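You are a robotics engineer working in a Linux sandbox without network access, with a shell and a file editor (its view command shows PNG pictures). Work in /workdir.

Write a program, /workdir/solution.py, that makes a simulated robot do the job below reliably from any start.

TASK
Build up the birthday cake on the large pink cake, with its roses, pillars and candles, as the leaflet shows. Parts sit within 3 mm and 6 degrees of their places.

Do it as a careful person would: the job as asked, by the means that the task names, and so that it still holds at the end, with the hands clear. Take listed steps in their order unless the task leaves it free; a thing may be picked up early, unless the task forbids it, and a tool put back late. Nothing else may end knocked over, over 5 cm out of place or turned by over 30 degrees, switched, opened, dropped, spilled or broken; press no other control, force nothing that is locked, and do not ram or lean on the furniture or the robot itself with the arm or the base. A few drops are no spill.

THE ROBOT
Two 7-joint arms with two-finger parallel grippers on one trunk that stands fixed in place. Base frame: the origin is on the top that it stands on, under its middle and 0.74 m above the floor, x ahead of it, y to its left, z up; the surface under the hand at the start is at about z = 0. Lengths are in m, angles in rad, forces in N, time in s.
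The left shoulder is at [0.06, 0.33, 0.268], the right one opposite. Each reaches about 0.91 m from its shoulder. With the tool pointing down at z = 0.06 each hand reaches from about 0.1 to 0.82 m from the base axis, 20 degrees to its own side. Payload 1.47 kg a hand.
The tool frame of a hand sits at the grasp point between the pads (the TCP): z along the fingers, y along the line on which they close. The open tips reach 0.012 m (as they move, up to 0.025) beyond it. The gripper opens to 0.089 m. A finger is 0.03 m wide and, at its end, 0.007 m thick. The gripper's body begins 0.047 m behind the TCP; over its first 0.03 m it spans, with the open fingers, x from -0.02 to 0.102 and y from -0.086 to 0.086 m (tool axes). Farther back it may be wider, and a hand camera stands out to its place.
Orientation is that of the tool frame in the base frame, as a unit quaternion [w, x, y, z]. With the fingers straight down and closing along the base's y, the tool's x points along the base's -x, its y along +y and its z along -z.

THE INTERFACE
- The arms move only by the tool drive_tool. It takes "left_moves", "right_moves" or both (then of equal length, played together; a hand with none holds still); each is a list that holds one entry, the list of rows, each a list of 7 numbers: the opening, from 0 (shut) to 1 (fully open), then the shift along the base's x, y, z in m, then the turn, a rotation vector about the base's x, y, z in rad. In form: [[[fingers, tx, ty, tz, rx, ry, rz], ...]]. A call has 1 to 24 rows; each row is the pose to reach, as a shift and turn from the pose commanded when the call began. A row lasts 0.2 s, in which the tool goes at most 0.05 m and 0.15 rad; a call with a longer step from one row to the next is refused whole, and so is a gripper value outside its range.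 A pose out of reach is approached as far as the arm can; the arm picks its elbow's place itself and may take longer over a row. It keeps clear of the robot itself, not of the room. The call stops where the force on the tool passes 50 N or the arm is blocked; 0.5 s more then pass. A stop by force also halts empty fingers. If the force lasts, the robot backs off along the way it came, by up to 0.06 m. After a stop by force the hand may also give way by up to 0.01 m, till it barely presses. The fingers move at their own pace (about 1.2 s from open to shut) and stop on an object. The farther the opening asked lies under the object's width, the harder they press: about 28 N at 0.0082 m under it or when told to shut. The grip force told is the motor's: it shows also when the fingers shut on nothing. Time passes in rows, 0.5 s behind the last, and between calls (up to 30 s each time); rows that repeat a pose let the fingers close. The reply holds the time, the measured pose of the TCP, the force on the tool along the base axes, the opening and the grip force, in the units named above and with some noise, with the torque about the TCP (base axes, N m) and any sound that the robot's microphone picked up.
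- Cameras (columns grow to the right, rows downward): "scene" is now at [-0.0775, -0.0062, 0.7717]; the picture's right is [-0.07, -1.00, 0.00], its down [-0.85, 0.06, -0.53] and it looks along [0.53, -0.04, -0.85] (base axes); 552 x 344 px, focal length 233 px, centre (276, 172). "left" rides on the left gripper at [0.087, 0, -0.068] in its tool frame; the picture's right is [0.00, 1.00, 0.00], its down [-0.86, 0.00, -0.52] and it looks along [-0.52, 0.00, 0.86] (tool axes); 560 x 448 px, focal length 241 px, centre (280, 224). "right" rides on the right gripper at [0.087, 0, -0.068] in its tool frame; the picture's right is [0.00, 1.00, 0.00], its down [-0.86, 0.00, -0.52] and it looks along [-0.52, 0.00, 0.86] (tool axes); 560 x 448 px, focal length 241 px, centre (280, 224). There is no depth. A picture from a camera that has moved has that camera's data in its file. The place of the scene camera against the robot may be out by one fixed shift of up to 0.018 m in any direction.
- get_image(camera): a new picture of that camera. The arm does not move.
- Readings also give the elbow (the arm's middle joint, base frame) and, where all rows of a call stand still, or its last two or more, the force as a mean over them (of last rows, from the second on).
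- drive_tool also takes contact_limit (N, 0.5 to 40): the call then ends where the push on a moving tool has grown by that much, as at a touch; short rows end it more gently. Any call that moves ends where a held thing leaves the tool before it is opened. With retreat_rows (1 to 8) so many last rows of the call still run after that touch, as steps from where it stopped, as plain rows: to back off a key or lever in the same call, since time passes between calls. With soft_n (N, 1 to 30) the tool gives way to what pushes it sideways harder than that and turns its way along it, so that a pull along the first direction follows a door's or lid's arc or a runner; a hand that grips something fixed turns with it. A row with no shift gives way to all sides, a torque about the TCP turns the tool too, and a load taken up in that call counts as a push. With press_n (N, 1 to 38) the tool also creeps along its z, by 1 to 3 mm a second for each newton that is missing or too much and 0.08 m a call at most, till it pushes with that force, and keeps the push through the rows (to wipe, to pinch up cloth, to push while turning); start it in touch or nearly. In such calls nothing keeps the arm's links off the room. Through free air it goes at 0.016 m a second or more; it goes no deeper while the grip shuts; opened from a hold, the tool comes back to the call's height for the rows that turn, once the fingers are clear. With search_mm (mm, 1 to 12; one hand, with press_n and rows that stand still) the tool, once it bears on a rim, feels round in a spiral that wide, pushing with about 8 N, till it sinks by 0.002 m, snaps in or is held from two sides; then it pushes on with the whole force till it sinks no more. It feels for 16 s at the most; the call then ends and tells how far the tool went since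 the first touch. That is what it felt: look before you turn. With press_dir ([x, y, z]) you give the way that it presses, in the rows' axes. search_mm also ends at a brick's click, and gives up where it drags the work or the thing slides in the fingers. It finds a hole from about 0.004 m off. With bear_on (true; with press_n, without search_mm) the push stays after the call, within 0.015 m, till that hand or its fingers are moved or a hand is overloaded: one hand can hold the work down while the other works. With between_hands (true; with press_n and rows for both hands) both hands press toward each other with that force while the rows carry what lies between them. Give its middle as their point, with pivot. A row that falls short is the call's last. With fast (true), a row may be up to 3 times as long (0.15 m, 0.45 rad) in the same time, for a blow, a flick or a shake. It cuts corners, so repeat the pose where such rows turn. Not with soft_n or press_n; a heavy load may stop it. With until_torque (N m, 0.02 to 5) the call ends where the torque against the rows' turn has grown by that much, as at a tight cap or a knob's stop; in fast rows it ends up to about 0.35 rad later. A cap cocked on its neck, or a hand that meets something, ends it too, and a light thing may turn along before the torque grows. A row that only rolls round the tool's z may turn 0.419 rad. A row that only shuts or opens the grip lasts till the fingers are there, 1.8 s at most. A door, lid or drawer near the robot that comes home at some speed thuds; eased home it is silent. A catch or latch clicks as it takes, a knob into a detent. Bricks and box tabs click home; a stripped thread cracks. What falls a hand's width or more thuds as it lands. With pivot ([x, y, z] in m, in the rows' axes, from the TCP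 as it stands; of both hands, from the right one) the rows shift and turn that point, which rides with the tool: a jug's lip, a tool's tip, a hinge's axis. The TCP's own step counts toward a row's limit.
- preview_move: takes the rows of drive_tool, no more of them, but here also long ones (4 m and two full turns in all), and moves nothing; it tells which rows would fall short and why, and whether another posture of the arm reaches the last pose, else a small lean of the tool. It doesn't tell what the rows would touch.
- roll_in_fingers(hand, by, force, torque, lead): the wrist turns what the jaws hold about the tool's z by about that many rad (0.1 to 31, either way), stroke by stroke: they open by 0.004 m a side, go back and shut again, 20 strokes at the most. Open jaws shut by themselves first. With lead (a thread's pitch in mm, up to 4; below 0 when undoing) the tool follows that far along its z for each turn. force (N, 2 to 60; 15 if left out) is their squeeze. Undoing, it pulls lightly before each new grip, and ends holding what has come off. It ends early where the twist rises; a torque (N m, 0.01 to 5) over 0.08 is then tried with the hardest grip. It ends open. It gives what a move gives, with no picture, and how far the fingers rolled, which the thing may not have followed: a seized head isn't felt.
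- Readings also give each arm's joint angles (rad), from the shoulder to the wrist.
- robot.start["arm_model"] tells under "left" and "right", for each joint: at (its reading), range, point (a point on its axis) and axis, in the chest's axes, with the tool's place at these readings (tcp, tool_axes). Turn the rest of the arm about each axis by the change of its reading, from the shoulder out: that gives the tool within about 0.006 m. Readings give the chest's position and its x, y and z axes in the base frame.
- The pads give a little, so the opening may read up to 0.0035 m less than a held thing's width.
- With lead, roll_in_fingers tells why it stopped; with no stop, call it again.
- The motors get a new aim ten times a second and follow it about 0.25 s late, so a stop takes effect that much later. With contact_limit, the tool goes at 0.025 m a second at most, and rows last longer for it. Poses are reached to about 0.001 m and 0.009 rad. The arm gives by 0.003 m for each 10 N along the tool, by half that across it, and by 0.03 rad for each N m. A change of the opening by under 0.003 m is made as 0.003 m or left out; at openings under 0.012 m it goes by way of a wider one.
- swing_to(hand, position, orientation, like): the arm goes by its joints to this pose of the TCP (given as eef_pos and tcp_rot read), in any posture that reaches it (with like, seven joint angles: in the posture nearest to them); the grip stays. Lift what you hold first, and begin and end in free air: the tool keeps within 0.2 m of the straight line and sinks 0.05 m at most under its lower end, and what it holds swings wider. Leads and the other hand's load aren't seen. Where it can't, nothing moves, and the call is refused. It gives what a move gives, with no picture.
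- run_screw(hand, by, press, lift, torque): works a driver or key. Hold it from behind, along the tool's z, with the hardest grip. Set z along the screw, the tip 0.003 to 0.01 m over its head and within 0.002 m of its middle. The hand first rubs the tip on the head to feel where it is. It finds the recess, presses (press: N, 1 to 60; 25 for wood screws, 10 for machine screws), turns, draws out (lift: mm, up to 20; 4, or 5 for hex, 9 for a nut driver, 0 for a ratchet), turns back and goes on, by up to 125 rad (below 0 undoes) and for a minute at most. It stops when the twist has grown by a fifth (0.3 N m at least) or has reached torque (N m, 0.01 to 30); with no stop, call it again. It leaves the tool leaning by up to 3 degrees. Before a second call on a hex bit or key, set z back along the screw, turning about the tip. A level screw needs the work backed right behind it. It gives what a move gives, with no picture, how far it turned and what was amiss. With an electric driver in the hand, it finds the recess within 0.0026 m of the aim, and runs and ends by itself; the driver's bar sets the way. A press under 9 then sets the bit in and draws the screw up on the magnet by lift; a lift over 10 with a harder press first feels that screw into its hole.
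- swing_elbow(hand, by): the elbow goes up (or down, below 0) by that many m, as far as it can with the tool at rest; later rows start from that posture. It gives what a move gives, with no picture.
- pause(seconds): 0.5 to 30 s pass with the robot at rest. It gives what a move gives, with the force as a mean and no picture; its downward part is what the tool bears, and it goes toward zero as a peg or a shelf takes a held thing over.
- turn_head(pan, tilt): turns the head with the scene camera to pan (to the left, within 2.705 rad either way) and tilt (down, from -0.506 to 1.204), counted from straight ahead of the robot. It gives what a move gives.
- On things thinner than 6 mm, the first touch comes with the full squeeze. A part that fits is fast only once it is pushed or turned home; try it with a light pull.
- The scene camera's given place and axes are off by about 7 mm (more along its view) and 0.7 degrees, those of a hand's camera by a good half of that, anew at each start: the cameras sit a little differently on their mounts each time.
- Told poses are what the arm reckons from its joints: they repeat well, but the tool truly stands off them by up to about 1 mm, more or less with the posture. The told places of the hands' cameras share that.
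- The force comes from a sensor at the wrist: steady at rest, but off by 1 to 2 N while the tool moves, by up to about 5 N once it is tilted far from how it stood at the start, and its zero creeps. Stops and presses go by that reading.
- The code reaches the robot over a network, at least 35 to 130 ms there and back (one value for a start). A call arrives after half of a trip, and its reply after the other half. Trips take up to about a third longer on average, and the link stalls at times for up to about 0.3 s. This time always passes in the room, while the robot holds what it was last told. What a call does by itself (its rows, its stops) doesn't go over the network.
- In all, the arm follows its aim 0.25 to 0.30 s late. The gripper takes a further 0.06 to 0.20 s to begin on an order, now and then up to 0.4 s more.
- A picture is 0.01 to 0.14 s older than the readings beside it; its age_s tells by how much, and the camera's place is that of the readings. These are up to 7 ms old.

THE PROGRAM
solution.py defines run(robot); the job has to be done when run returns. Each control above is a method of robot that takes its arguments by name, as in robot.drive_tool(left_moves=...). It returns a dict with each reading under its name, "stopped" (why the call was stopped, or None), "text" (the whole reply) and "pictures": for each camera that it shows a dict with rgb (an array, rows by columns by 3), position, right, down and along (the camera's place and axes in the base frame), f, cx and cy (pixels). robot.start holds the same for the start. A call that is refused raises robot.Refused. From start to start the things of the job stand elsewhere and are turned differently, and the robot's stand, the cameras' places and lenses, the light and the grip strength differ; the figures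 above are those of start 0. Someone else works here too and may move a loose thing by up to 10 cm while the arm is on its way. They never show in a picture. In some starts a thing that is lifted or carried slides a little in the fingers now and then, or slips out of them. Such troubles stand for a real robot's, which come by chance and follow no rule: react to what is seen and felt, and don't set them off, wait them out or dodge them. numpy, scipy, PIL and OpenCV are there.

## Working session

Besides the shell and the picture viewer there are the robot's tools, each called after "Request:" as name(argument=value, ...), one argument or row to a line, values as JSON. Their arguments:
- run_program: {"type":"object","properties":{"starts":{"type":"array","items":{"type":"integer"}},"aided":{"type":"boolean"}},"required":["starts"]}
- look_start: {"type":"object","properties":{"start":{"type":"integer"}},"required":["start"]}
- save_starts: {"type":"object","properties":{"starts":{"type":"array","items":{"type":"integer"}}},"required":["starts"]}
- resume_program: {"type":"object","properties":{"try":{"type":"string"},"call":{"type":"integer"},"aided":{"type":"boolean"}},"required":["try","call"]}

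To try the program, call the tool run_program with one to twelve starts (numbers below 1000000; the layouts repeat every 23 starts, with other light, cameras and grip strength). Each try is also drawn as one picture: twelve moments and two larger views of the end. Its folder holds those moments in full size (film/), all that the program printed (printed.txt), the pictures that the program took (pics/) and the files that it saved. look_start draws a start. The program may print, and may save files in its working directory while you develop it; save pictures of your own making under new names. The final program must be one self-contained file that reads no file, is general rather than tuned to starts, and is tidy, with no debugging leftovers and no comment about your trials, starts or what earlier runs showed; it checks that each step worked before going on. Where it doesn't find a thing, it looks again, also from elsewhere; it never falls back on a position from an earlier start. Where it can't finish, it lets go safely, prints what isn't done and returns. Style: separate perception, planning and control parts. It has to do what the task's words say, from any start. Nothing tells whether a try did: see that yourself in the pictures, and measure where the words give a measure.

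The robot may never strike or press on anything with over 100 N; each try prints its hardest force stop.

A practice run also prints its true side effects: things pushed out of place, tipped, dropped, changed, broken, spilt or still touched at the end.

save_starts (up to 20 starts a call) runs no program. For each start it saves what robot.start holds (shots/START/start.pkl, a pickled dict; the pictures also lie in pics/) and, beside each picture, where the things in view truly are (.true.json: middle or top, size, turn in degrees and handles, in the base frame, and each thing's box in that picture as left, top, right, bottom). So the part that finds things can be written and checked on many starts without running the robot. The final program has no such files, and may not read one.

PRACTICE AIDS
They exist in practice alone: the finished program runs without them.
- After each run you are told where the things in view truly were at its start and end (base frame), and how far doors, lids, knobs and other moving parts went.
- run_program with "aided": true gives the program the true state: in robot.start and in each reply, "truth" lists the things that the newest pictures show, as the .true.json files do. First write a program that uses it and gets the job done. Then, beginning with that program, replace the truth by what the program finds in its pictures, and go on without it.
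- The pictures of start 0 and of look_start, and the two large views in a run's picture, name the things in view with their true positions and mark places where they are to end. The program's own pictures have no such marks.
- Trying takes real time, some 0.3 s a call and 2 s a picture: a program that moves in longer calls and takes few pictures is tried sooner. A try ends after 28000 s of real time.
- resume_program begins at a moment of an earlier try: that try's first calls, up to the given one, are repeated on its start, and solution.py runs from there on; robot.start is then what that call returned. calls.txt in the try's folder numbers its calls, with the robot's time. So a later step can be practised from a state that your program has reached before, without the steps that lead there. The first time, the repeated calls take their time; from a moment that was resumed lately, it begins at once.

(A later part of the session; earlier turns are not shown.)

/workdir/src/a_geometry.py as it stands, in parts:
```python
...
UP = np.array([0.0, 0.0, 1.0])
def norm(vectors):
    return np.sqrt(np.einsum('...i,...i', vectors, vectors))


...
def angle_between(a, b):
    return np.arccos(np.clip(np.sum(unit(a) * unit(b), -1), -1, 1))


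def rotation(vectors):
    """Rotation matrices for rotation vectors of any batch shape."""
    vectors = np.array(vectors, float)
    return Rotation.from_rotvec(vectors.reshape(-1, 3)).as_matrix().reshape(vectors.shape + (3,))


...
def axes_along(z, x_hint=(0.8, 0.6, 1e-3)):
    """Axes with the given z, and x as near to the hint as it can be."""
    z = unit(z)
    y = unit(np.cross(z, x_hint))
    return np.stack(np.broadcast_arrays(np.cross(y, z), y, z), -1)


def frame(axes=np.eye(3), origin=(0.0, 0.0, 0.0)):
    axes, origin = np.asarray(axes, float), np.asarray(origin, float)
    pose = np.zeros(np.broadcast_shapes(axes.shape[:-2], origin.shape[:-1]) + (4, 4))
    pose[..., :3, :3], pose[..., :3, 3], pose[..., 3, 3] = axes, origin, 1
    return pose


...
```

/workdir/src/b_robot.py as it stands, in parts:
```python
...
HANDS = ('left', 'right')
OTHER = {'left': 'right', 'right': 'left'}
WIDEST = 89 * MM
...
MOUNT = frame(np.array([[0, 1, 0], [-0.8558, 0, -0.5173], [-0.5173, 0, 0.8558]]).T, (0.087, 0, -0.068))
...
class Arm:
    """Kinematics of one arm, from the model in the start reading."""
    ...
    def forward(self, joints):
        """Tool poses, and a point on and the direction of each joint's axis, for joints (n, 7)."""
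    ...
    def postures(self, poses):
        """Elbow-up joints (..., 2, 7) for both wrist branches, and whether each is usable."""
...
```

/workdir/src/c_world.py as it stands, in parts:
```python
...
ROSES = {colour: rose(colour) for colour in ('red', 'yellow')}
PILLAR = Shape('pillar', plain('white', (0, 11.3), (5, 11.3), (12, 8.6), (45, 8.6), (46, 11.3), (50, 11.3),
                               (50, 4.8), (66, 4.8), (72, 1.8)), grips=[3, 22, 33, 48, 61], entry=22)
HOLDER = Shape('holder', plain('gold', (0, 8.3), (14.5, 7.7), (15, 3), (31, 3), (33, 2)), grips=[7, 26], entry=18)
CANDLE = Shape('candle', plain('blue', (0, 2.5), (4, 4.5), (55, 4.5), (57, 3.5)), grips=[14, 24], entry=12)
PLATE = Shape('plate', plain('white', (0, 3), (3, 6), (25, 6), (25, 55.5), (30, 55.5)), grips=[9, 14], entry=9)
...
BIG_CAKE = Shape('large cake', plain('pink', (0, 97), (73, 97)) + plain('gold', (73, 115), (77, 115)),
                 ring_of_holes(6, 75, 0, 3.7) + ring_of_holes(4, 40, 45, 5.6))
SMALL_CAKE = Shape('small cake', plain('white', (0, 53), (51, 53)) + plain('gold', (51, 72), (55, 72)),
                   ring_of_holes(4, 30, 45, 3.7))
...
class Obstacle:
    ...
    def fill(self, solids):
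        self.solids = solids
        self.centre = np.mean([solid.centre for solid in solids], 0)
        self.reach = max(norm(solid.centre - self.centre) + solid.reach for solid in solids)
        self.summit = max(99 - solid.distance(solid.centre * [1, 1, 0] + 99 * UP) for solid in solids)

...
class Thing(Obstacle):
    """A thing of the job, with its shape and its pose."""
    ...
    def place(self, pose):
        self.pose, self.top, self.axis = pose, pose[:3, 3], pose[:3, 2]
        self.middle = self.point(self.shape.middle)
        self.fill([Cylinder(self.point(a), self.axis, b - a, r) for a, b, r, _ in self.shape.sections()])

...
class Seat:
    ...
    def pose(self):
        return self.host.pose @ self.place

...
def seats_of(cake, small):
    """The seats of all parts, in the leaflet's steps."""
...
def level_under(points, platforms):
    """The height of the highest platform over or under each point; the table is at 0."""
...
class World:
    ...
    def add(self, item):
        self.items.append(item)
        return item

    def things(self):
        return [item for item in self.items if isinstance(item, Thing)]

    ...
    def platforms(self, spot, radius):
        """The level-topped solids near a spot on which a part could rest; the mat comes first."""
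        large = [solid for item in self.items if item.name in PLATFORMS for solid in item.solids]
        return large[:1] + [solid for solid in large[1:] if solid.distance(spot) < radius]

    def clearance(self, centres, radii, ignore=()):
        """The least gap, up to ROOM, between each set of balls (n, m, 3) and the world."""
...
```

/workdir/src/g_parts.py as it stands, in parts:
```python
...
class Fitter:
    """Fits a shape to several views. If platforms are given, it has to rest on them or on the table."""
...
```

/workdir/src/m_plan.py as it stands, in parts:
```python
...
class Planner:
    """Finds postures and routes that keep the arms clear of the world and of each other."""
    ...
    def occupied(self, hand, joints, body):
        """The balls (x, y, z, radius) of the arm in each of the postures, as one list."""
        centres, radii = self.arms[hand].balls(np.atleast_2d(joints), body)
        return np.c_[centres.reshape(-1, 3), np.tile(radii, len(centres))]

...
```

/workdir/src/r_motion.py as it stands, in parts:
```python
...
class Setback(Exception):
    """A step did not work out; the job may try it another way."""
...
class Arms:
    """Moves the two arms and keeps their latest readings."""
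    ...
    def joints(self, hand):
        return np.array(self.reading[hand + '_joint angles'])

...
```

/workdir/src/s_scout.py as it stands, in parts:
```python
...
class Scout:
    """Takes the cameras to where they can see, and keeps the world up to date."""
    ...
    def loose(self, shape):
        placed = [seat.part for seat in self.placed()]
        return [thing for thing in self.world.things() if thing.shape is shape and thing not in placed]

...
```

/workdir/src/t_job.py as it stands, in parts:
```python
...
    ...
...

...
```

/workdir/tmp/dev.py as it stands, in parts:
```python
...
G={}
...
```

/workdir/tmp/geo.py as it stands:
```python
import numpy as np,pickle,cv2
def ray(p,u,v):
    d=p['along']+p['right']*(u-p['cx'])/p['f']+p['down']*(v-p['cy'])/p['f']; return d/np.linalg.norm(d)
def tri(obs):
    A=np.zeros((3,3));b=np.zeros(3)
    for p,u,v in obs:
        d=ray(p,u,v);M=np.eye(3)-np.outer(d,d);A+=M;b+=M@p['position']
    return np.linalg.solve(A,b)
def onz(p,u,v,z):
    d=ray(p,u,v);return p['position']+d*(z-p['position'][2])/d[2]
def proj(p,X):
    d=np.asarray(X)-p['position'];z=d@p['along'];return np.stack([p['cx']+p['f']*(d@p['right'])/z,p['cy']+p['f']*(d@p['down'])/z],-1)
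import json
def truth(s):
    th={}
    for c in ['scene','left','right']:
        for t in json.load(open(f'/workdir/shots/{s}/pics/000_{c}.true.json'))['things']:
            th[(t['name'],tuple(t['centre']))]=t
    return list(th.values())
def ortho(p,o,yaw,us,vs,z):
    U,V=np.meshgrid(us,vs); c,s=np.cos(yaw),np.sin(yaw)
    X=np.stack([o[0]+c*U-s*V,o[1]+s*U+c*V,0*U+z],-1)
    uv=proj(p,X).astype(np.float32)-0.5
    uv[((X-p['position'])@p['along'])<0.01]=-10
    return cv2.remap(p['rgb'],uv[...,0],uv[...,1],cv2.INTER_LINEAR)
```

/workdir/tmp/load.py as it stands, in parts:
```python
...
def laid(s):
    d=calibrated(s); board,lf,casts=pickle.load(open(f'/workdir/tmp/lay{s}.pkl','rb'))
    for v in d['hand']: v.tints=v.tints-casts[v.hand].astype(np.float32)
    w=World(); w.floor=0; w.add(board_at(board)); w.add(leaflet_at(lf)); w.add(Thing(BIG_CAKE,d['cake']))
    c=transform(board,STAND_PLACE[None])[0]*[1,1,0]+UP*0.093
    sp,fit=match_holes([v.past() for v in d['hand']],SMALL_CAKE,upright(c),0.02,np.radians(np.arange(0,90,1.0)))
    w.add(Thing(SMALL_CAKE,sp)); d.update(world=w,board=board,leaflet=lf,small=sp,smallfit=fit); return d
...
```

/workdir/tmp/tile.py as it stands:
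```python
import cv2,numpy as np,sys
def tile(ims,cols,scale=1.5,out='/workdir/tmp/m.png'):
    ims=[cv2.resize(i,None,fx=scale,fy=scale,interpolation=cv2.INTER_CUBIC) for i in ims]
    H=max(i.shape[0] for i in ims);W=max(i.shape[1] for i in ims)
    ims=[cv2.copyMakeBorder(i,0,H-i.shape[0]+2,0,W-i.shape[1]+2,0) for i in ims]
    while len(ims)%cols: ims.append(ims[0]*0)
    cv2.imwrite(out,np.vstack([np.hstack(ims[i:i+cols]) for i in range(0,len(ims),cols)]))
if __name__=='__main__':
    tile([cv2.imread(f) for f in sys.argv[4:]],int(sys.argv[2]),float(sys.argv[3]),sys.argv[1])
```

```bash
        return Landmarks(seat.host, holes, [other.part for other in filled if other.hole is not None], seat.mouth)

    def shift_cake(self, motion):
        """Notes that the large cake has moved, with all that it carries."""
        for thing in [self.cake] + [seat.part for seat in self.placed()]:
            thing.place(motion @ thing.pose)

    def register(self, views, seat, held=()):
        """Corrects the cake's place and the views so that both agree about the seat; returns the views."""
        marks, solids = self.landmarks(seat), self.world.solids() + list(held)
        offsets, fits = zip(*(marks.offset(view.past(solids, 11 * MM)) for view in views))
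        clear = [i for i, fit in enumerate(fits) if fit > MARKS_FIT]
        if not clear:
            raise Lost(BIG_CAKE, self.cake.top)
        shift = common_shift([views[i] for i in clear], np.array(offsets)[clear], seat.mouth)
        self.shift_cake(frame(origin=shift))
        for i in clear:
            sight = unit(seat.mouth - views[i].eye)
            views[i] = views[i].moved(shift - sight * (shift @ sight) - offsets[i])
        return views

    def watch(self, hand, thing, seat, track):
        """Pictures from both hands of a thing held over its seat; `track` lists postures that the hand will take."""
        arm, other = self.planner.arms[hand], OTHER[hand]
        own = self.arms.picture(hand)
        ends = thing.top + np.outer(thing.shape.length - np.array([0, 5, 12, 22]) * MM, thing.axis)
        points = np.vstack([seat.mouth + UP * MM + 3 * MM * circle(3), ends])
        blockers = self.world.solids() + arm.solids(self.arms.joints(hand), self.arms.pose(hand), self.arms.opening(hand))
        rival = self.planner.occupied(hand, np.vstack([track, self.arms.joints(hand)]), self.arms.body(hand))
        ranges, elevations = np.array([0.14, 0.17, 0.21, 0.27]), [0.6, 0.45, 0.8]
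        if thing.shape is PLATE:
            points, ranges, elevations = transform(thing.pose, FEET + UP * 8 * MM), ranges + 0.03, [0.12, 0.03, 0.22]
        return [own, self.look_at([other], points, blockers, [own], ranges, elevations, rival)]


EOF
cat > src/t_job.py <<'EOF'
# ======================================================================================
# Control: the job
# ======================================================================================

EASY_COST, DETOUR_COST = 3.5, 2.5
TOUCH, PUSH = 3.0, 14.0


class Builder:
    """Brings the parts into their seats, one after the other."""

    def __init__(self, robot):
        self.world = World()
        self.planner = Planner(robot.start, self.world)
        self.handling = Handling(self.planner)
        self.arms = Arms(robot, self.planner)
        self.scout = Scout(self.arms)
        self.close_views = {}
        self.held = None

    def build(self):
        if not self.scout.seats:
            self.scout.survey()
        shoulders = np.mean([arm.shoulder for arm in self.planner.arms.values()], 0)
        for step in self.scout.seats:
            for seat in sorted(step, key=lambda seat: -norm(seat.mouth - shoulders)):
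                self.persist(seat)

    def persist(self, seat, tries=8):
        """Works on a seat till it is filled, and sorts out what goes wrong on the way."""
        trouble = None
        while not seat.part:
            tries -= 1
            try:
                if trouble:
                    self.recover(trouble)
                trouble = None
                self.fill(seat)
            except Setback as setback:
                trouble = setback
                if tries <= 0:
                    raise

    def recover(self, trouble):
        if isinstance(trouble, Lost) and trouble.shape in PARTS:
            self.scout.search(trouble.shape, trouble.spot)

    def fill(self, seat):
        """Takes one step toward filling the seat: fetches a part, and either seats it or lays it down better."""
        if not self.scout.loose(seat.shape):
            raise Lost(seat.shape, seat.mouth)
        thing, pick, put, direct = self.choose(seat)
        self.take(thing, pick)
        if direct:
            self.insert(pick.hand, thing, seat, put)
        else:
            self.lay_down(pick.hand, thing)

    def choose(self, seat):
        """The loose part that is easiest to bring into the seat, its pick and put, and whether the put is the insertion."""
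        def room(thing):
            return min(item.distance(thing.top) for item in self.world.items[1:] if item is not thing)

        plans = []
        for thing in sorted(self.scout.loose(seat.shape), key=lambda thing: thing.axis[2] - 10 * min(room(thing), 0.06)):
            if thing not in self.close_views:
                self.close_views[thing] = self.scout.inspect(thing)
            direct = self.handling.paired(thing, lambda hand, holds, costs: self.handling.insertion(hand, thing, holds, costs, seat), True)
            if direct:
                plans.append((direct[1].cost, thing, *direct, True))
            if not direct or direct[1].cost > EASY_COST + 1:
                detour = self.handling.paired(thing, lambda hand, holds, costs: self.laying(hand, thing, holds, costs), False)
                if detour:
                    plans.append((detour[1].cost + DETOUR_COST, thing, *detour, False))
            if any(plan[0] < EASY_COST + DETOUR_COST for plan in plans):
                break
        if not plans:
            raise Setback(f'no way to take a {seat.shape.name}')
        return min(plans, key=lambda plan: plan[0])[1:]

    def laying(self, hand, thing, holds, costs):
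        return self.handling.laying(hand, thing, holds, costs, self.handling.free_spots(hand, self.scout.board, thing))

    def take(self, thing, pick):
        """Closes in on the part, looks once more, pinches it and lifts it."""
        arms, hand, views, before = self.arms, pick.hand, self.close_views.pop(thing), thing.pose
        arms.grip(hand, pick.opening)
        arms.go(hand, backed(pick.tool[None], [STAND_OFF])[0, 0], pick.joints)
        views.append(arms.picture(hand))
        self.scout.check(thing, views)
        tool = thing.pose @ inverse(before) @ pick.tool
        tool = self.handling.eased(hand, tool, pick)
        arms.slide(hand, backed(tool[None], [22 * MM])[0, 0], rests=1)
        arms.slide(hand, tool, 4 * MM, 2, contact_limit=TOUCH + 1)
        if norm(arms.pose(hand)[:3, 3] - tool[:3, 3]) > 4 * MM:
            arms.slide(hand, backed(tool[None], [STAND_OFF])[0, 0])
            raise Setback(f'the fingers met something on their way to a {thing.name}')
        width = arms.grip(hand, 0.0)
        hold = pinched(inverse(arms.pose(hand)) @ thing.pose, thing.shape)
        if width < 2.5 * MM:
            arms.grip(hand, pick.opening)
            arms.slide(hand, backed(tool[None], [STAND_OFF])[0, 0])
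            raise Setback(f'the fingers missed a {thing.name}')
        self.world.items.remove(thing)
        self.note_hold(hand, thing, hold)
        arms.slide(hand, shifted(arms.pose(hand), UP * 15 * MM), 5 * MM, contact_limit=PUSH)
        arms.slide(hand, shifted(tool, UP * LIFT), 15 * MM)
        self.feel(hand, thing)

    def note_hold(self, hand, thing, hold):
        self.held = (hand, thing, hold)
        self.arms.load[hand] = thing.shape.balls(hold)

    def forget_hold(self):
        self.arms.load[self.held[0]], self.held = np.zeros((0, 4)), None

    def feel(self, hand, thing):
        """Makes sure that the part is still between the fingers."""
        self.arms.rest()
        if self.arms.opening(hand) < 2.5 * MM:
            self.forget_hold()
            raise Lost(thing.shape, self.arms.pose(hand)[:3, 3])

    def let_go(self, put, rise):
        hand, thing, hold = self.held
        thing.place(self.arms.pose(hand) @ hold)
        self.arms.grip(hand, put.opening)
        self.forget_hold()
        self.world.add(thing)
        self.arms.slide(hand, shifted(self.arms.pose(hand), UP * 15 * MM), 5 * MM)
        self.arms.slide(hand, shifted(put.tool, UP * rise))

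    def lay_down(self, hand, thing):
        put = self.laying(hand, thing, self.held[2][None], np.zeros(1))
        if put is None:
            raise Setback(f'no place to lay down a {thing.name}')
        self.arms.go(hand, shifted(put.tool, UP * LIFT), put.joints)
        self.feel(hand, thing)
        self.arms.slide(hand, shifted(put.tool, UP * 15 * MM))
        self.arms.slide(hand, shifted(put.tool, -UP * MM), 2 * MM, 1, contact_limit=TOUCH)
        self.let_go(put, LIFT)

    def align(self, hand, thing, seat, put):
        """Hovers over the seat and measures how the part lies in the hand; returns the move that fits that."""
        arms, entry = self.arms, seat.shape.entry
        for attempt in range(4):
            hover = shifted(put.tool, UP * (entry + HOVER - (put.tool @ put.hold - seat.pose)[2, 3]))
            if np.abs(arms.joints(hand) - put.joints[1]).max() > 0.45:
                arms.go(hand, shifted(put.tool, UP * (entry + LIFT)), put.joints)
            arms.slide(hand, hover, 12 * MM, 1)
            self.feel(hand, thing)
            thing.place(arms.pose(hand) @ self.held[2])
            views = self.scout.register(self.scout.watch(hand, thing, seat, put.joints), seat, thing.solids)
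            pose, fit = fit_held(thing.shape, [view.past(self.world.solids()) for view in views], thing.pose, self.planner.random)
            if thing.shape is PLATE:
                thing.place(pose)
                pose, fit = turn_to_feet([view.past(self.world.solids() + thing.solids, -2.5 * MM) for view in views[1:]], pose)
            self.note_hold(hand, thing, inverse(arms.pose(hand)) @ pose)
            put = self.handling.insertion(hand, thing, self.held[2][None], np.zeros(1), seat, pose)
            if put is None:
                return None
            change = inverse(arms.pose(hand)) @ put.tool
            if norm(rotation_vector(change[:3, :3])) < 0.09 and norm((pose - seat.pose)[:2, 3]) < 5 * MM:
                return put
        return put

    def insert(self, hand, thing, seat, put):
        """Brings the held part over its seat, feels it in and pushes it home."""
        arms, entry = self.arms, seat.shape.entry
        for attempt in range(4):
            put = self.align(hand, thing, seat, put)
            if put is None:
                break
            short = (put.tool @ put.hold - seat.pose)[2, 3]
            home = shifted(put.tool, -UP * short)
            arms.slide(hand, shifted(home, UP * (entry + 4 * MM)), 6 * MM, 2)
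            arms.slide(hand, shifted(home, UP * (entry + 3 * MM)), 1 * MM, 2)
            arms.slide(hand, shifted(home, UP * (entry - 5 * MM)), 0.8 * MM, 1, contact_limit=TOUCH)
            if arms.pose(hand)[2, 3] - home[2, 3] < entry - 3.5 * MM:
                short += arms.press(hand, put.tool[2, 3], PUSH)
                self.let_go(put, entry + LIFT)
                return self.confirm(thing, seat, short)
        arms.slide(hand, shifted(arms.pose(hand), UP * LIFT))
        self.lay_down(hand, thing)

    def confirm(self, thing, seat, short):
        """Checks that the part stands in its seat, and pushes it down if it stands proud."""
        for attempt in range(3):
            self.world.items.remove(thing)
            seat.part = None
            views = self.scout.register([self.arms.picture(hand) for hand in HANDS], seat, thing.solids)
            fitter = Fitter(thing.shape, [view.past(self.world.solids()) for view in views], self.planner.random)
            expected = shifted(frame(axes_along(-UP, thing.pose[:3, 0]), seat.pose[:3, 3]), UP * short)
            pose, _, fit = fitter.refine(expected, 1.5 * MM, 0.03, 0.03)
            if fit < FAINT_FIT:
                raise Lost(thing.shape, seat.mouth)
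            self.world.add(thing).place(seat.pose)
            seat.part = thing
            short = (pose - seat.pose)[2, 3]
            tamp = self.handling.tamping(thing, seat) if short > 1.5 * MM else None
            if tamp is None:
                return
            self.arms.grip(tamp.hand, 0.0)
            self.arms.go(tamp.hand, shifted(tamp.tool, UP * LIFT), tamp.joints)
            self.arms.slide(tamp.hand, shifted(tamp.tool, UP * (short + 4 * MM)), 12 * MM, 1)
            short = self.arms.press(tamp.hand, tamp.tool[2, 3], PUSH)
            self.arms.slide(tamp.hand, shifted(tamp.tool, UP * LIFT))


EOF
python3 - <<'EOF'
p='/workdir/src/r_motion.py'; s=open(p).read()
s=s.replace('''class Arms:''','''class NoWay(Setback):
    """An arm cannot get where it is wanted."""


class Lost(Setback):
    """A thing of the shape is not at the spot where it was expected."""

    def __init__(self, shape, spot):
        super().__init__(f'a {shape.name} is missing')
        self.shape, self.spot = shape, spot


class Arms:''')
s=s.replace("raise Setback(f'the {hand} arm cannot swing","raise NoWay(f'the {hand} arm cannot swing").replace("raise Setback(f'no free way","raise NoWay(f'no free way").replace("raise Setback(f'no place to park","raise NoWay(f'no place to park")
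s=s.replace("def step_aside(self, hand, keep_off):","def step_aside(self, hand, keep_off=np.zeros((0, 4))):")
open(p,'w').write(s)
p='/workdir/src/n_grasp.py'; s=open(p).read()
s=s.replace('''def release_opening(''','''def pinched(hold, shape):
    """The hold that results when the pads shut on a part: it comes to lie midway between them."""
    endwise = abs(hold[1, 2]) > 0.7
    axis = unit(hold[:3, 2] * ([0, 1, 0] if endwise else [1, 0, 1]))
    depth = shape.length / 2 if endwise else np.clip((UP * finger_reach(0.02) - hold[:3, 3]) @ hold[:3, 2], 0, shape.length)
    axes = axes_along(axis, UP if endwise else np.cross([0, 1, 0], axis))
    return frame(axes, (hold[:3, 3] + hold[:3, 2] * depth) * [1, 0, 1] - axis * depth)


def release_opening(''')
s=s.replace('''    def put(self, hand, thing''','''    def eased(self, hand, tool, pick):
        """The pose for a pick after a last look: the given one, or one as near to it as there is room for."""
        turned = frame(pick.tool[:3, :3], tool[:3, 3] + (tool - pick.tool)[:3, 2] * finger_reach(pick.opening))
        tools = np.vstack([[tool, turned], raised(turned[None], [0.7 * MM, 1.5 * MM])[0], [pick.tool]])
        index = self.rate(hand, backed(tools, [0, 12 * MM]), np.full(len(tools), pick.opening), ())[0]
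        return tools[index.min()] if len(index) else turned

    def put(self, hand, thing''')
open(p,'w').write(s)
EOF
cat > tmp/dev.py <<'EOF'
import os, traceback
KEY={'red rose':'red sugar','yellow rose':'yellow sugar','pillar':'pillar','holder':'holder','candle':'twist','plate':'separator','small cake':'small white','large cake':'large pink'}
SHAPES={s.name:s for s in (PLATE,*ROSES.values(),CANDLE,PILLAR,HOLDER,BIG_CAKE,SMALL_CAKE,FOOT,BOARD)}
G={}
def vs(shape,pose):
    T=[x for x in (G['robot'].truth or []) if KEY[shape.name] in x['name']]
    c=pose[:3,3]+pose[:3,2]*(0.039 if shape is PLATE else shape.length)/2; tilt=np.degrees(angle_between(pose[:3,2],-UP))
    if not T: return f'at {np.round(c,4)} tilt {tilt:.0f}'
    x=min(T,key=lambda x:norm(c-x['centre'])); return f'at {np.round(c,3)} err {np.round((c-x["centre"])*1000,1)} tilt {tilt:.0f}/{x.get("tilt")}'
def desc(m): return None if m is None else f'{m.hand[0]} {"E" if abs(m.hold[1,2])>.7 else "b"}{np.degrees(np.arctan2(m.hold[0,2],m.hold[2,2])):.0f} t{np.degrees(angle_between(m.tool[:3,2],-UP)):.0f} w{m.opening*1000:.0f} c{m.cost:.1f}'
def hook(owner,name,before=None,after=None):
    f=owner[name] if isinstance(owner,dict) else getattr(owner,name)
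    def g(*a,**k):
        if before: before(*a,**k)
        r=f(*a,**k)
        if after: after(r,*a,**k)
        return r
    owner.__setitem__(name,g) if isinstance(owner,dict) else setattr(owner,name,g)
class Pk(pickle.Pickler):
    def persistent_id(s,o):
        if isinstance(o,Shape): return ('shape',o.name)
        if isinstance(o,type) and o.__name__ in globals() and globals()[o.__name__] is o: return ('class',o.__name__)
        if isinstance(o,np.ndarray) and o.dtype==np.float32 and o.ndim>1 and o.size>10000: return ('none',0)
class Upk(pickle.Unpickler):
    def persistent_load(s,p): return SHAPES[p[1]] if p[0]=='shape' else globals()[p[1]] if p[0]=='class' else None
def dump(name,o):
    with open(name,'wb') as f: Pk(f).dump(o)
def save_state(b,tag):
    n=G['robot'].n; sc=b.scout
    dump(f'state{n}.pkl',dict(items=b.world.items,scout={k:v for k,v in vars(sc).items() if k not in('arms','planner','world','random')},arms={k:v for k,v in vars(b.arms).items() if k not in ('robot','planner')},held=b.held,n=n,start={k:v for k,v in G['start'].items() if k in('arm_model','chest axes','chest position')}))
    log(f'== STATE {n} {tag} t={b.arms.reading.get("clock")} rt={time.time()-G["robot"].t0:.0f}')
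def load_state(robot,path):
    d=Upk(open(path,'rb')).load(); robot.start={**robot.start,**d['start']}; b=Builder(robot); G['start']=d['start']
    b.world.items[:]=d['items']; b.world.floor=0.0; vars(b.scout).update(d['scout']); vars(b.arms).update(d['arms']); b.held=d['held']; robot.n=d['n']; return b
def pic(r,arms,hand):
    r.n=G['robot'].n; r.cast=arms.casts.get(hand); r.truth=G['robot'].truth; dump(f'view{r.n}.pkl',r)
hook(Arms,'picture',after=pic)
hook(Builder,'fill',before=lambda b,seat:save_state(b,f'{seat.shape.name} {seat.hole}'))
hook(Builder,'recover',before=lambda b,t:log('!! TROUBLE',type(t).__name__,t))
hook(Builder,'choose',after=lambda r,b,seat:log('* plan',desc(r[1]),'>',desc(r[2]),'direct' if r[3] else 'LAY'))
hook(Scout,'inspect',before=lambda s,t:log('* inspect',t.name,vs(t.shape,t.pose)),after=lambda r,s,t:log('*   ->',vs(t.shape,t.pose),[v.n for v in r]))
hook(Scout,'check',after=lambda r,s,t,v:log('* check',vs(t.shape,t.pose),v[-1].n))
hook(globals(),'find_parts',after=lambda r,sh,*a:log('* found',sh.name,np.round([f for f,t in r],2)))
hook(globals(),'find_mat',after=lambda r,*a:log('* mat',round(r[1],2)))
hook(globals(),'calibrate',after=lambda r,*a:log('* calib',round(r[2],2),vs(BIG_CAKE,r[0])))
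hook(Landmarks,'offset',after=lambda r,m,v,**k:log('* offset',v.hand,v.n,np.round(r[0]*1000,1),round(r[1],2),f'd={norm(v.eye-m.focus):.2f} el={np.degrees(np.arcsin(unit(v.eye-m.focus)[2])):.0f}'))
def _held(r,sh,views,pose,rnd):
    log('* held',vs(sh,r[0]),f'fit {r[1]:.2f} moved',np.round((r[0]-pose)[:3,3]*1000,1),f'{np.degrees(angle_between(r[0][:3,2],pose[:3,2])):.1f}'); dump(f'held{G["robot"].n}.pkl',dict(shape=sh,views=[(v.n,v.pose) for v in views],pose=r[0],prior=pose,items=G['b'].world.items))
hook(globals(),'fit_held',after=_held)
hook(globals(),'turn_to_feet',after=lambda r,v,p:log('* feet',round(r[1],2),np.degrees(azimuth_of(r[0][:3,0]))%90))
hook(Arms,'press',after=lambda r,*a:log('* pressed, short',round(r*1000,1)))
hook(Handling,'tamping',after=lambda r,*a:log('* TAMP',desc(r)))
hook(Builder,'confirm',after=lambda r,b,t,seat,short:log('* SEATED',t.name,vs(t.shape,seat.pose)))
def begin(robot,resume=None):
    robot=G['robot']=Spy(robot); G['start']=robot.start
    G['b']=b=load_state(robot,resume) if resume else Builder(robot)
    return b
EOF
cat > tmp/r1.py <<'EOF'
class Stop(Exception): pass
def run(robot):
    b=begin(robot)
    def guard(b,seat):
        if seat.shape is PLATE: raise Stop()
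    hook(Builder,'choose',before=guard)
    try: b.build()
    except Exception: log(traceback.format_exc()); print(traceback.format_exc()[-300:])
EOF
bash tmp/build.sh tmp/devlog.py tmp/dev.py tmp/r1.py; python3 -m pyflakes solution.py 2>/dev/null | head; python3 -c "exec(open('solution.py').read())"; rm -f log.txt
```

```text
2197 solution.py
```

Request:
run_program(
  starts=[0],
  aided=true,
)

```text
start 0: the program ran to its end; ended at 417 s after 274 calls; force stops 0; side effects: cake rose pin on the floor; picture: runs/012_start0/film.png
truly, at the start (base frame, m): large pink cake middle [0.456, -0.016, 0.049], turned 134.0 degrees; spiked cake pillar middle [0.681, -0.339, 0.021], turned 29.0 degrees; spiked cake pillar middle [0.679, -0.394, 0.036], turned 171.0 degrees; spiked cake pillar middle [0.6, -0.216, 0.021], turned -135.0 degrees; spiked cake pillar middle [0.489, -0.196, 0.021], turned -62.0 degrees; red sugar rose middle [0.602, 0.039, 0.029], turned -90.0 degrees; yellow sugar rose middle [0.756, -0.119, 0.029], turned -81.0 degrees; red sugar rose middle [0.691, -0.298, 0.029], turned -112.0 degrees; yellow sugar rose middle [0.753, -0.299, 0.029], turned -87.0 degrees; red sugar rose middle [0.42, -0.187, 0.029], turned -119.0 degrees; yellow sugar rose middle [0.82, -0.173, 0.019], turned 124.0 degrees; separator plate middle [0.662, -0.074, 0.03], turned 43.0 degrees; small white cake middle [0.213, 0.153, 0.066], turned 134.0 degrees; gold candle holder middle [0.575, 0.068, 0.027], turned 122.0 degrees; blue twist candle middle [0.392, 0.219, 0.039], turned 134.0 degrees; gold candle holder middle [0.264, -0.017, 0.027], turned -87.0 degrees
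truly, at the end (base frame, m): large pink cake middle [0.456, -0.016, 0.049], turned 134.0 degrees; spiked cake pillar middle [0.681, -0.339, 0.021], turned 29.0 degrees; spiked cake pillar middle [0.679, -0.394, 0.036], turned 171.0 degrees; spiked cake pillar middle [0.6, -0.216, 0.021], turned -135.0 degrees; spiked cake pillar middle [0.489, -0.196, 0.021], turned -62.0 degrees; red sugar rose middle [0.606, -0.01, 0.029], turned 111.0 degrees; yellow sugar rose middle [0.777, -0.119, 0.011], turned -103.0 degrees; red sugar rose middle [0.555, 0.066, 0.029], turned 97.0 degrees; yellow sugar rose middle [0.508, -0.07, 0.086], turned 133.0 degrees; separator plate middle [0.662, -0.074, 0.03], turned 43.0 degrees; small white cake middle [0.213, 0.153, 0.066], turned 134.0 degrees; gold candle holder middle [0.617, 0.063, 0.007], turned 112.0 degrees; blue twist candle middle [0.392, 0.219, 0.039], turned 134.0 degrees; gold candle holder middle [0.264, -0.017, 0.027], turned -87.0 degrees; blue twist candle middle [0.357, 0.255, 0.039], turned 134.0 degrees; blue twist candle middle [0.323, 0.291, 0.039], turned 134.0 degrees
                         ~~~~~~~~~~~^^^^^^
  File "solution.py", line 2147, in g
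    r=f(*a,**k)
  File "solution.py", line 2147, in g
    r=f(*a,**k)
  File "solution.py", line 1972, in choose
    raise Setback(f'no way to take a {seat.shape.name}')
<run_path>.Setback: no way to take a yellow rose
```

```bash
cd /workdir; grep -v "^   #" runs/012_start0/log.txt | cut -c1-170 | head -90
```

```text
* mat 0.49
* calib 1.0 at [ 0.457 -0.017  0.049] err [ 0.5 -0.9 -0.5] tilt 0/0
* found plate [ 0.63  0.06  0.04 -0.01 -0.08]
* found red rose [0.8  0.78 0.77]
* found yellow rose [0.73 0.71 0.68 0.18 0.13 0.12 0.07]
* found candle [0.3  0.26 0.26 0.24]
* found pillar [0.51 0.49 0.48 0.39 0.2  0.19 0.17]
* found holder [ 0.61  0.44  0.4   0.38  0.25  0.17 -0.02 -0.05 -0.16]
== STATE 50 red rose 2 t=77.0 rt=164
* inspect red rose at [ 0.42  -0.188  0.029] err [ 0.3 -0.9 -0.3] tilt 0/0
* found red rose [0.61]
*   -> at [ 0.42  -0.187  0.028] err [ 0.2 -0.4 -0.6] tilt 0/0 [53, 56]
* plan l b0 t0 w36 c0.5 > l b0 t0 w30 c1.4 direct
* check at [ 0.42  -0.187  0.029] err [ 0.3 -0.3 -0.5] tilt 0/0 61
!! TROUBLE Setback no way to a place to look from
== STATE 72 red rose 2 t=138.2 rt=231
* inspect red rose at [0.602 0.039 0.029] err [ 0.1 -0.4 -0.1] tilt 0/0
* found red rose [0.64]
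*   -> at [0.601 0.039 0.029] err [-0.7 -0.1 -0.1] tilt 0/0 [76, 80]
* plan l b0 t0 w36 c0.5 > l b0 t0 w30 c1.4 direct
!! TROUBLE Lost a red rose is missing
* found red rose [ 0.68  0.64 -0.24]
== STATE 93 red rose 2 t=161.3 rt=268
* inspect red rose at [ 0.691 -0.299  0.029] err [ 0.2 -1.  -0. ] tilt 0/0
* found red rose [0.59]
*   -> at [ 0.691 -0.299  0.028] err [ 0.1 -0.6 -0.6] tilt 0/0 [96, 99]
* plan r b0 t0 w36 c0.5 > r b0 t0 w30 c1.4 direct
* check at [ 0.691 -0.299  0.028] err [ 0.4 -1.  -0.8] tilt 0/0 103
* offset right 113 [ 0.1 -0.2 -0.1] 0.48 d=0.16 el=58
* offset left 117 [-0.1  0.1 -0.2] 0.58 d=0.15 el=40
* held at [ 0.53  -0.     0.127] err [-0.2 -1.3  0.7] tilt 1/0 fit 0.54 moved [ 0.1 -1.2  0.9] 0.9
* pressed, short 0.1
* offset left 126 [-0.2  0.  -0.2] 0.42 d=0.15 el=40
* offset right 127 [ 0.2  0.  -0.1] 0.48 d=0.19 el=63
* SEATED red rose at [0.529 0.001 0.086] err [ 0.4 -0.4 -0.5] tilt 0/0
== STATE 127 yellow rose 3 t=207.9 rt=329
* inspect yellow rose at [ 0.82  -0.174  0.019] err [ 67.1 125.3 -10. ] tilt 0/0
* found yellow rose [0.58]
*   -> at [ 0.82  -0.173  0.019] err [ 0.5 -0.  -0.4] tilt 0/0 [130, 133]
* plan r b-20 t20 w36 c0.6 > r b-20 t20 w30 c1.8 direct
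* check at [ 0.82  -0.173  0.019] err [ 0.2  0.1 -0.3] tilt 0/0 137
* offset right 147 [ 0.2  0.3 -0.1] 0.55 d=0.17 el=70
* offset left 150 [-0.   0.1 -0.1] 0.58 d=0.18 el=31
* held at [ 0.509 -0.072  0.125] err [-0.4 -1.  -0.3] tilt 2/0 fit 0.48 moved [-0.5 -1.  -0. ] 1.5
* pressed, short 0.4
* offset left 159 [-0.2  0.  -0.1] 0.33 d=0.18 el=31
* offset right 160 [-0. -0.  0.] 0.54 d=0.20 el=72
* TAMP l b0 t0 w0 c0.0
* pressed, short 0.2
* offset left 169 [-0.1 -0.1  0.1] 0.58 d=0.18 el=61
* offset right 170 [ 0.5 -1.4 -1.6] 0.27 d=0.46 el=43
* SEATED yellow rose at [ 0.508 -0.072  0.086] err [ 0.3 -2.2 -0.5] tilt 0/0
== STATE 170 yellow rose 1 t=264.1 rt=410
* inspect yellow rose at [ 0.753 -0.3    0.029] err [-0.2 -0.7 -0. ] tilt 0/0
* found yellow rose [0.59]
*   -> at [ 0.753 -0.3    0.028] err [-0.4 -1.1 -0.5] tilt 0/0 [173, 176]
* plan r b0 t0 w36 c0.5 > r b0 t0 w30 c1.4 direct
* check at [ 0.753 -0.3    0.028] err [-0.4 -1.  -0.5] tilt 0/0 180
!! TROUBLE Setback no way to a place to look from
== STATE 191 yellow rose 1 t=292.8 rt=462
* inspect yellow rose at [ 0.756 -0.12   0.029] err [248.  -50.  -57.1] tilt 0/0
* found yellow rose [0.59]
*   -> at [ 0.756 -0.12   0.028] err [ 0.1 -1.1 -0.7] tilt 0/0 [195, 199]
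* plan r b-10 t10 w36 c0.6 > r b-10 t10 w30 c1.6 direct
!! TROUBLE Lost a yellow rose is missing
* found yellow rose [ 0.49 -0.17 -0.2 ]
* found yellow rose []
* found yellow rose [0.1]
* found yellow rose [0.09]
* found yellow rose [0.1]
== STATE 267 yellow rose 1 t=405.6 rt=643
* inspect yellow rose at [ 0.777 -0.12   0.011] err [-0.4 -0.5 -0.1] tilt 90/90
* found yellow rose [0.52]
*   -> at [ 0.777 -0.119  0.011] err [-0.  -0.1 -0.5] tilt 90/90 [270, 274]
!! TROUBLE Setback no way to take a yellow rose
== STATE 274 yellow rose 1 t=417.1 rt=659
!! TROUBLE Setback no way to take a yellow rose
== STATE 274 yellow rose 1 t=417.1 rt=661
!! TROUBLE Setback no way to take a yellow rose
== STATE 274 yellow rose 1 t=417.1 rt=662
!! TROUBLE Setback no way to take a yellow rose
== STATE 274 yellow rose 1 t=417.1 rt=663
!! TROUBLE Setback no way to take a yellow rose
== STATE 274 yellow rose 1 t=417.1 rt=664
Traceback (most recent call last):
  File "solution.py", line 2196, in run
    try: b.build()
         ~~~~~~~^^
  File "solution.py", line 1921, in build
    self.persist(seat)
```

View /workdir/runs/012_start0/film.png

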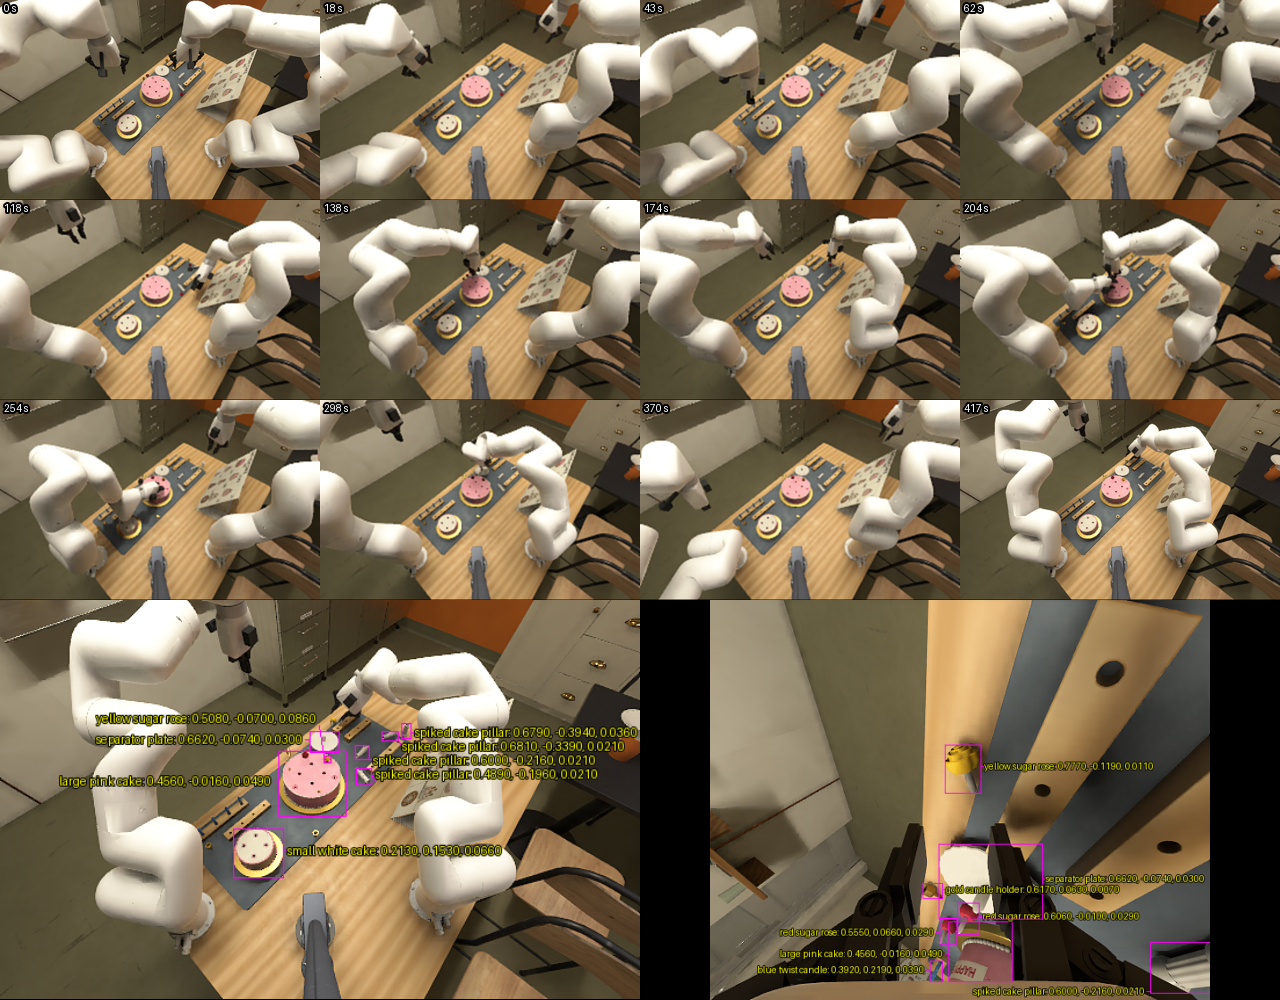

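```bash
cd /workdir; sed -n '/#51 /,/#75 /p' runs/012_start0/log.txt | cut -c1-235
```

```text
   #51 swing_to rt=188 cpu=39.9 t=109.1  right err=[-0.   0.7  0.5] dq=0.07 p=[0.444, -0.1834, 0.114] F=[1.2, -0.9, 0.6] w=0.0888 q=[0.42, 0.22, 0.07, 2.09, -0.26, 1.19, -1.39]
   #52 pause rt=190 cpu=0.0 t=110.2 seconds=0.5
   #53 get_image rt=191 cpu=0.0 t=None camera=right {'taken': ''}
   #54 swing_to rt=194 cpu=0.1 t=112.8  right err=[-0.1 -0.2  0.5] dq=0.01 p=[0.4115, -0.2675, 0.115] F=[0.1, -0.3, -1.8] w=0.0888 q=[-0.06, 0.24, -0.0, 2.12, 0.38, 1.39, -0.95]
   #55 pause rt=195 cpu=0.0 t=114.0 seconds=0.5
   #56 get_image rt=196 cpu=0.0 t=None camera=right {'taken': ''}
* found red rose [0.61]
*   -> at [ 0.42  -0.187  0.028] err [ 0.2 -0.4 -0.6] tilt 0/0 [53, 56]
* plan l b0 t0 w36 c0.5 > l b0 t0 w30 c1.4 direct
   #57 drive_tool rt=200 cpu=1.0 t=117.5  left n=1 d=[0. 0. 0.] p=[0.5104, 0.33, 0.4196] F=[-0.4, 0.03, -0.19] w=0.0352 q=[0.26, -0.05, -0.25, 1.54, -0.01, 1.65, 1.01]
   #58 swing_to rt=202 cpu=0.3 t=119.9  right err=[ 0.1  1.1 -1.1] dq=0.09 p=[0.5013, -0.4182, 0.3289] F=[0.0, -0.1, 0.5] w=0.0888 q=[-0.11, -0.1, -0.08, 1.86, -0.01, 1.38, -0.99]
   #59 swing_to rt=205 cpu=0.0 t=123.0  left err=[-0.1  0.1  0.4] dq=0.04 p=[0.4201, -0.1873, 0.1127] F=[-0.2, -0.3, -0.1] w=0.0352 q=[0.94, 0.66, 0.04, 1.45, -0.02, 1.03, -1.0]
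   #60 pause rt=206 cpu=0.0 t=124.1 seconds=0.5
   #61 get_image rt=208 cpu=0.0 t=None camera=left {'taken': ''}
* check at [ 0.42  -0.187  0.029] err [ 0.3 -0.3 -0.5] tilt 0/0 61
   #62 drive_tool rt=209 cpu=0.2 t=125.7  left n=3 d=[  0.1  -0.1 -32.7] p=[0.4197, -0.1875, 0.0799] F=[-0.2, 0.2, -0.2] w=0.0352 q=[0.93, 0.7, 0.04, 1.48, -0.03, 0.96, -1.0]
   #63 drive_tool rt=212 cpu=0.0 t=127.9 contact_limit=4.0 left n=8 d=[  0.6   0.2 -22.4] p=[0.4206, -0.1873, 0.0576] F=[-0.09, -0.16, -0.39] w=0.0352 q=[0.93, 0.74, 0.04, 1.49, -0.03, 0.92, -0.99]
   #64 drive_tool rt=214 cpu=0.0 t=129.4  left n=1 d=[0. 0. 0.] p=[0.421, -0.1868, 0.0576] F=[-0.33, 0.0, -0.22] w=0.0216 q=[0.93, 0.74, 0.04, 1.49, -0.04, 0.92, -1.0]
   #65 drive_tool rt=216 cpu=0.0 t=130.7 contact_limit=14.0 left n=3 d=[ 0.  0. 15.] p=[0.4208, -0.1871, 0.0725] F=[-0.3, 0.1, -0.5] w=0.0216 q=[0.93, 0.71, 0.04, 1.48, -0.04, 0.95, -1.0]
   #66 drive_tool rt=219 cpu=0.0 t=132.0  left n=3 d=[-0.5 -0.2 30. ] p=[0.4201, -0.1877, 0.1027] F=[-0.3, 0.0, -0.5] w=0.0216 q=[0.93, 0.67, 0.05, 1.46, -0.04, 1.01, -0.99]
   #67 pause rt=221 cpu=0.0 t=133.1 seconds=0.5
   #68 swing_to rt=223 cpu=0.0 t=134.4  left err=[-0.  -0.1  0.7] dq=0.01 p=[0.4941, -0.1045, 0.2212] F=[0.0, 0.5, -0.1] w=0.0216 q=[0.76, 0.4, 0.04, 1.56, -0.02, 1.06, -0.59]
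   #69 swing_to rt=225 cpu=0.0 t=135.7  left err=[-0.1  0.1 -0.5] dq=0.02 p=[0.5293, 0.0007, 0.188] F=[-0.4, 0.1, -0.7] w=0.0216 q=[0.63, 0.38, -0.02, 1.66, 0.01, 1.1, -0.21]
   #70 drive_tool rt=228 cpu=0.0 t=137.2  left n=4 d=[  0.1  -0.1 -33.5] p=[0.5293, 0.0002, 0.155] F=[-0.2, -0.1, -0.2] w=0.0216 q=[0.63, 0.41, -0.02, 1.72, 0.0, 1.01, -0.2]
   #71 pause rt=229 cpu=0.0 t=138.2 seconds=0.5
   #72 get_image rt=230 cpu=0.0 t=None camera=left {'taken': ''}
!! TROUBLE Setback no way to a place to look from
== STATE 72 red rose 2 t=138.2 rt=231
* inspect red rose at [0.602 0.039 0.029] err [ 0.1 -0.4 -0.1] tilt 0/0
   #73 swing_to rt=235 cpu=0.9 t=140.5  left err=[ 0.2 -0.1  0.4] dq=0.00 p=[0.5755, 0.0235, 0.1909] F=[0.0, 0.4, -0.3] w=0.0216 q=[0.64, 0.42, 0.0, 1.62, -0.35, 1.07, -0.22]
   #74 swing_to rt=236 cpu=0.0 t=141.5  left err=[-0.1 -0.2  0.6] dq=0.02 p=[0.5782, 0.04, 0.1121] F=[-0.5, 0.3, -0.8] w=0.0216 q=[0.66, 0.58, -0.02, 1.6, -0.46, 1.07, -0.24]
   #75 pause rt=238 cpu=0.0 t=142.7 seconds=0.5
```

```bash
cd /workdir; cat > tmp/dry.py <<'EOF'
# dry run of the planning: kinematic robot, perception replaced by the world's own belief
exec(open('/workdir/tmp/load.py').read())
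import traceback
SH={s.name:s for s in (PLATE,*ROSES.values(),CANDLE,PILLAR,HOLDER,BIG_CAKE,SMALL_CAKE)}
class Refused(Exception): pass
class Fake:
    Refused=Refused
    def __init__(s,st):
        s.start=st; s.o=dict(st); s.arms={h:Arm(st,h) for h in HANDS}; s.n=0
    def set(s,h,q,T=None):
        if T is None: T=s.arms[h].forward(np.array([q]))[0][0]
        s.o=dict(s.o); s.o[h+'_joint angles']=list(q); s.o[h+'_eef_pos']=T[:3,3].tolist(); s.o[h+'_tcp_rot']=np.roll(Rotation.from_matrix(T[:3,:3]).as_quat(),1).tolist(); s.o['stopped']=None; s.n+=1
    def swing_to(s,hand,position,orientation,like):
        s.o['clock']+=1.05+1.05*np.abs(np.array(like)-s.o[hand+'_joint angles']).max(); s.set(hand,like,frame(Rotation.from_quat(np.roll(orientation,-1)).as_matrix(),position)); return s.o
    def drive_tool(s,**k):
        for h in HANDS:
            if h+'_moves' not in k: continue
            rows=np.array(k[h+'_moves'][0]); r=rows[-1]; now=s.b.arms.pose(h); T=frame(rotation(r[4:])@now[:3,:3],now[:3,3]+r[1:4])
            st=np.diff(np.vstack([0*r,rows]),axis=0); assert norm(st[:,1:4]).max()<=.05 and norm(st[:,4:]).max()<=.15 and len(rows)<=24,'rows'
            q,ok=s.arms[h].postures(T); i=norm(q-s.o[h+'_joint angles']).argmin()
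            if not ok[i]: s.notes.append('ik?')
            s.set(h,q[i],T); s.o[h+'_opening']=r[0]*WIDEST if r[0]>0 else 0.02
        s.o['clock']+=1+.2*len(rows); return s.o
    def pause(s,seconds): s.o['clock']+=1.1; return s.o
class FV:
    def __init__(s,pose,hand): s.pose=pose; s.eye=pose[:3,3]; s.hand=hand
    def past(s,*a): return s
def picture(arms,hand): arms.robot.o['clock']+=1; return FV(arms.pose(hand)@MOUNT,hand)
Arms.picture=picture
Scout.check=lambda s,t,v:None
Scout.register=lambda s,v,*a:v
Fitter.refine=lambda s,pose,*a,**k:(pose,1,.5)
def turn_to_feet(v,p): return p,.5
_ins=Scout.inspect
def inspect(s,t): G['t']=t; return _ins(s,t)
Scout.inspect=inspect; G={}
def find_parts(*a): return [(.5,G['t'])]
def desc(m): return f'{m.hand[0]} {"E" if abs(m.hold[1,2])>.7 else "b"}{np.degrees(np.arctan2(m.hold[0,2],m.hold[2,2])):.0f} t{np.degrees(angle_between(m.tool[:3,2],-UP)):.0f} c{m.cost:.1f}'
_ld=Builder.lay_down
def lay_down(b,h,t):
    _ld(b,h,t); t.place(frame(axes_along(t.axis*[1,1,0],UP),t.top*[1,1,0]+UP*(level_under(t.top,b.world.platforms(t.top,0)[:1])+t.shape.radius))); b.arms.robot.notes.append('LAY')
Builder.lay_down=lay_down
def setup(s):
    d=laid(s); r=Fake(d['start']); b=r.b=Builder(r); w=b.world; w.items[:]=[d['world'].items[1],d['world'].items[0]]+d['world'].items[2:]; w.floor=0
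    for n,p in pickle.load(open(f'tmp/parts{s}.pkl','rb'))[2:21]: w.add(Thing(SH[n],p))
    sc=b.scout; sc.mat=d['mat']; sc.board=d['board']; sc.cake,sc.small=w.things()[:2]; sc.seats=seats_of(sc.cake,sc.small); r.notes=[]; return b
def dry(s):
    b=setup(s); r=b.arms.robot; t0=time.time(); out=[]; sh=np.mean([a.shoulder for a in b.planner.arms.values()],0)
    for step in b.scout.seats:
        for seat in sorted(step,key=lambda seat:-norm(seat.mouth-sh)):
            r.notes=[]
            try:
                if seat.shape is SMALL_CAKE and not hasattr(b,'stack'): b.scout.small.place(seat.pose); seat.part=b.scout.small
                for _ in range(3):
                    if not seat.part: b.fill(seat)
                if not seat.part: raise Setback('loop')
            except Setback as e:
                r.notes.append(f'FAIL {e} @'+'>'.join(f.name for f in traceback.extract_tb(e.__traceback__)[2:]))
                if 'dbg' in sys.argv: return b,seat
                if b.held: t=b.held[1]; h=b.held[0]; b.forget_hold(); b.world.add(t); r.o[h+'_opening']=.03
                else: t=b.scout.loose(seat.shape)[-1]
                t.place(seat.pose); seat.part=t
            if r.notes: out.append(f'{seat.shape.name[:3]}{seat.hole}:'+','.join(dict.fromkeys(r.notes)))
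    print(s,f'cpu {time.time()-t0:.0f}s t={r.o["clock"]:.0f} n={r.n}',' | '.join(out),flush=True)
if __name__=='__main__' and sys.argv[0].endswith('dry.py'):
    for s in map(int,sys.argv[1:]): dry(s)
EOF
cat > tmp/t15.py <<'EOF'
exec(open('/workdir/tmp/dry.py').read())
_vp=Planner.viewpoint
def vp(s,hand,*a):
    r=_vp(s,hand,*a); G['vp']=(hand,r,a); return r
Planner.viewpoint=vp
b,seat=dry(int(sys.argv[1])); print(b.arms.robot.notes)
hand,r,a=G['vp']; print(hand,r and (r[0],r[1][:3,3],r[2]), {h:b.arms.joints(h) for h in HANDS})
if r:
    body=b.arms.body(hand); rv=b.arms.occupied(OTHER[hand]); print(b.planner.clearance(hand,np.linspace(b.arms.joints(hand),r[2],9),body,rv),b.planner.clearance(hand,np.linspace(b.arms.joints(hand),r[2],9),body))
EOF
export OMP_NUM_THREADS=1; python3 tmp/t15.py 0 dbg
```

```text
['FAIL no way to a place to look from @insert>align>watch>look_at>look_from']
left (np.float64(0.6053440585033301), array([0.3964, 0.0979, 0.1505]), array([ 1.0841,  0.0006, -0.    ,  2.5623, -1.3494,  1.1462,  0.7203])) {'left': array([ 0.    , -0.0476,  0.    ,  1.5418,  0.0001,  1.6474,  0.0004]), 'right': array([ 0.7115,  0.3281,  0.    ,  1.8672,  0.1743,  0.836 , -0.944 ])}
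[ 0.03    0.03    0.03    0.03    0.0015 -0.0713 -0.0363 -0.0002  0.0247] [0.03 0.03 0.03 0.03 0.03 0.03 0.03 0.03 0.03]
```

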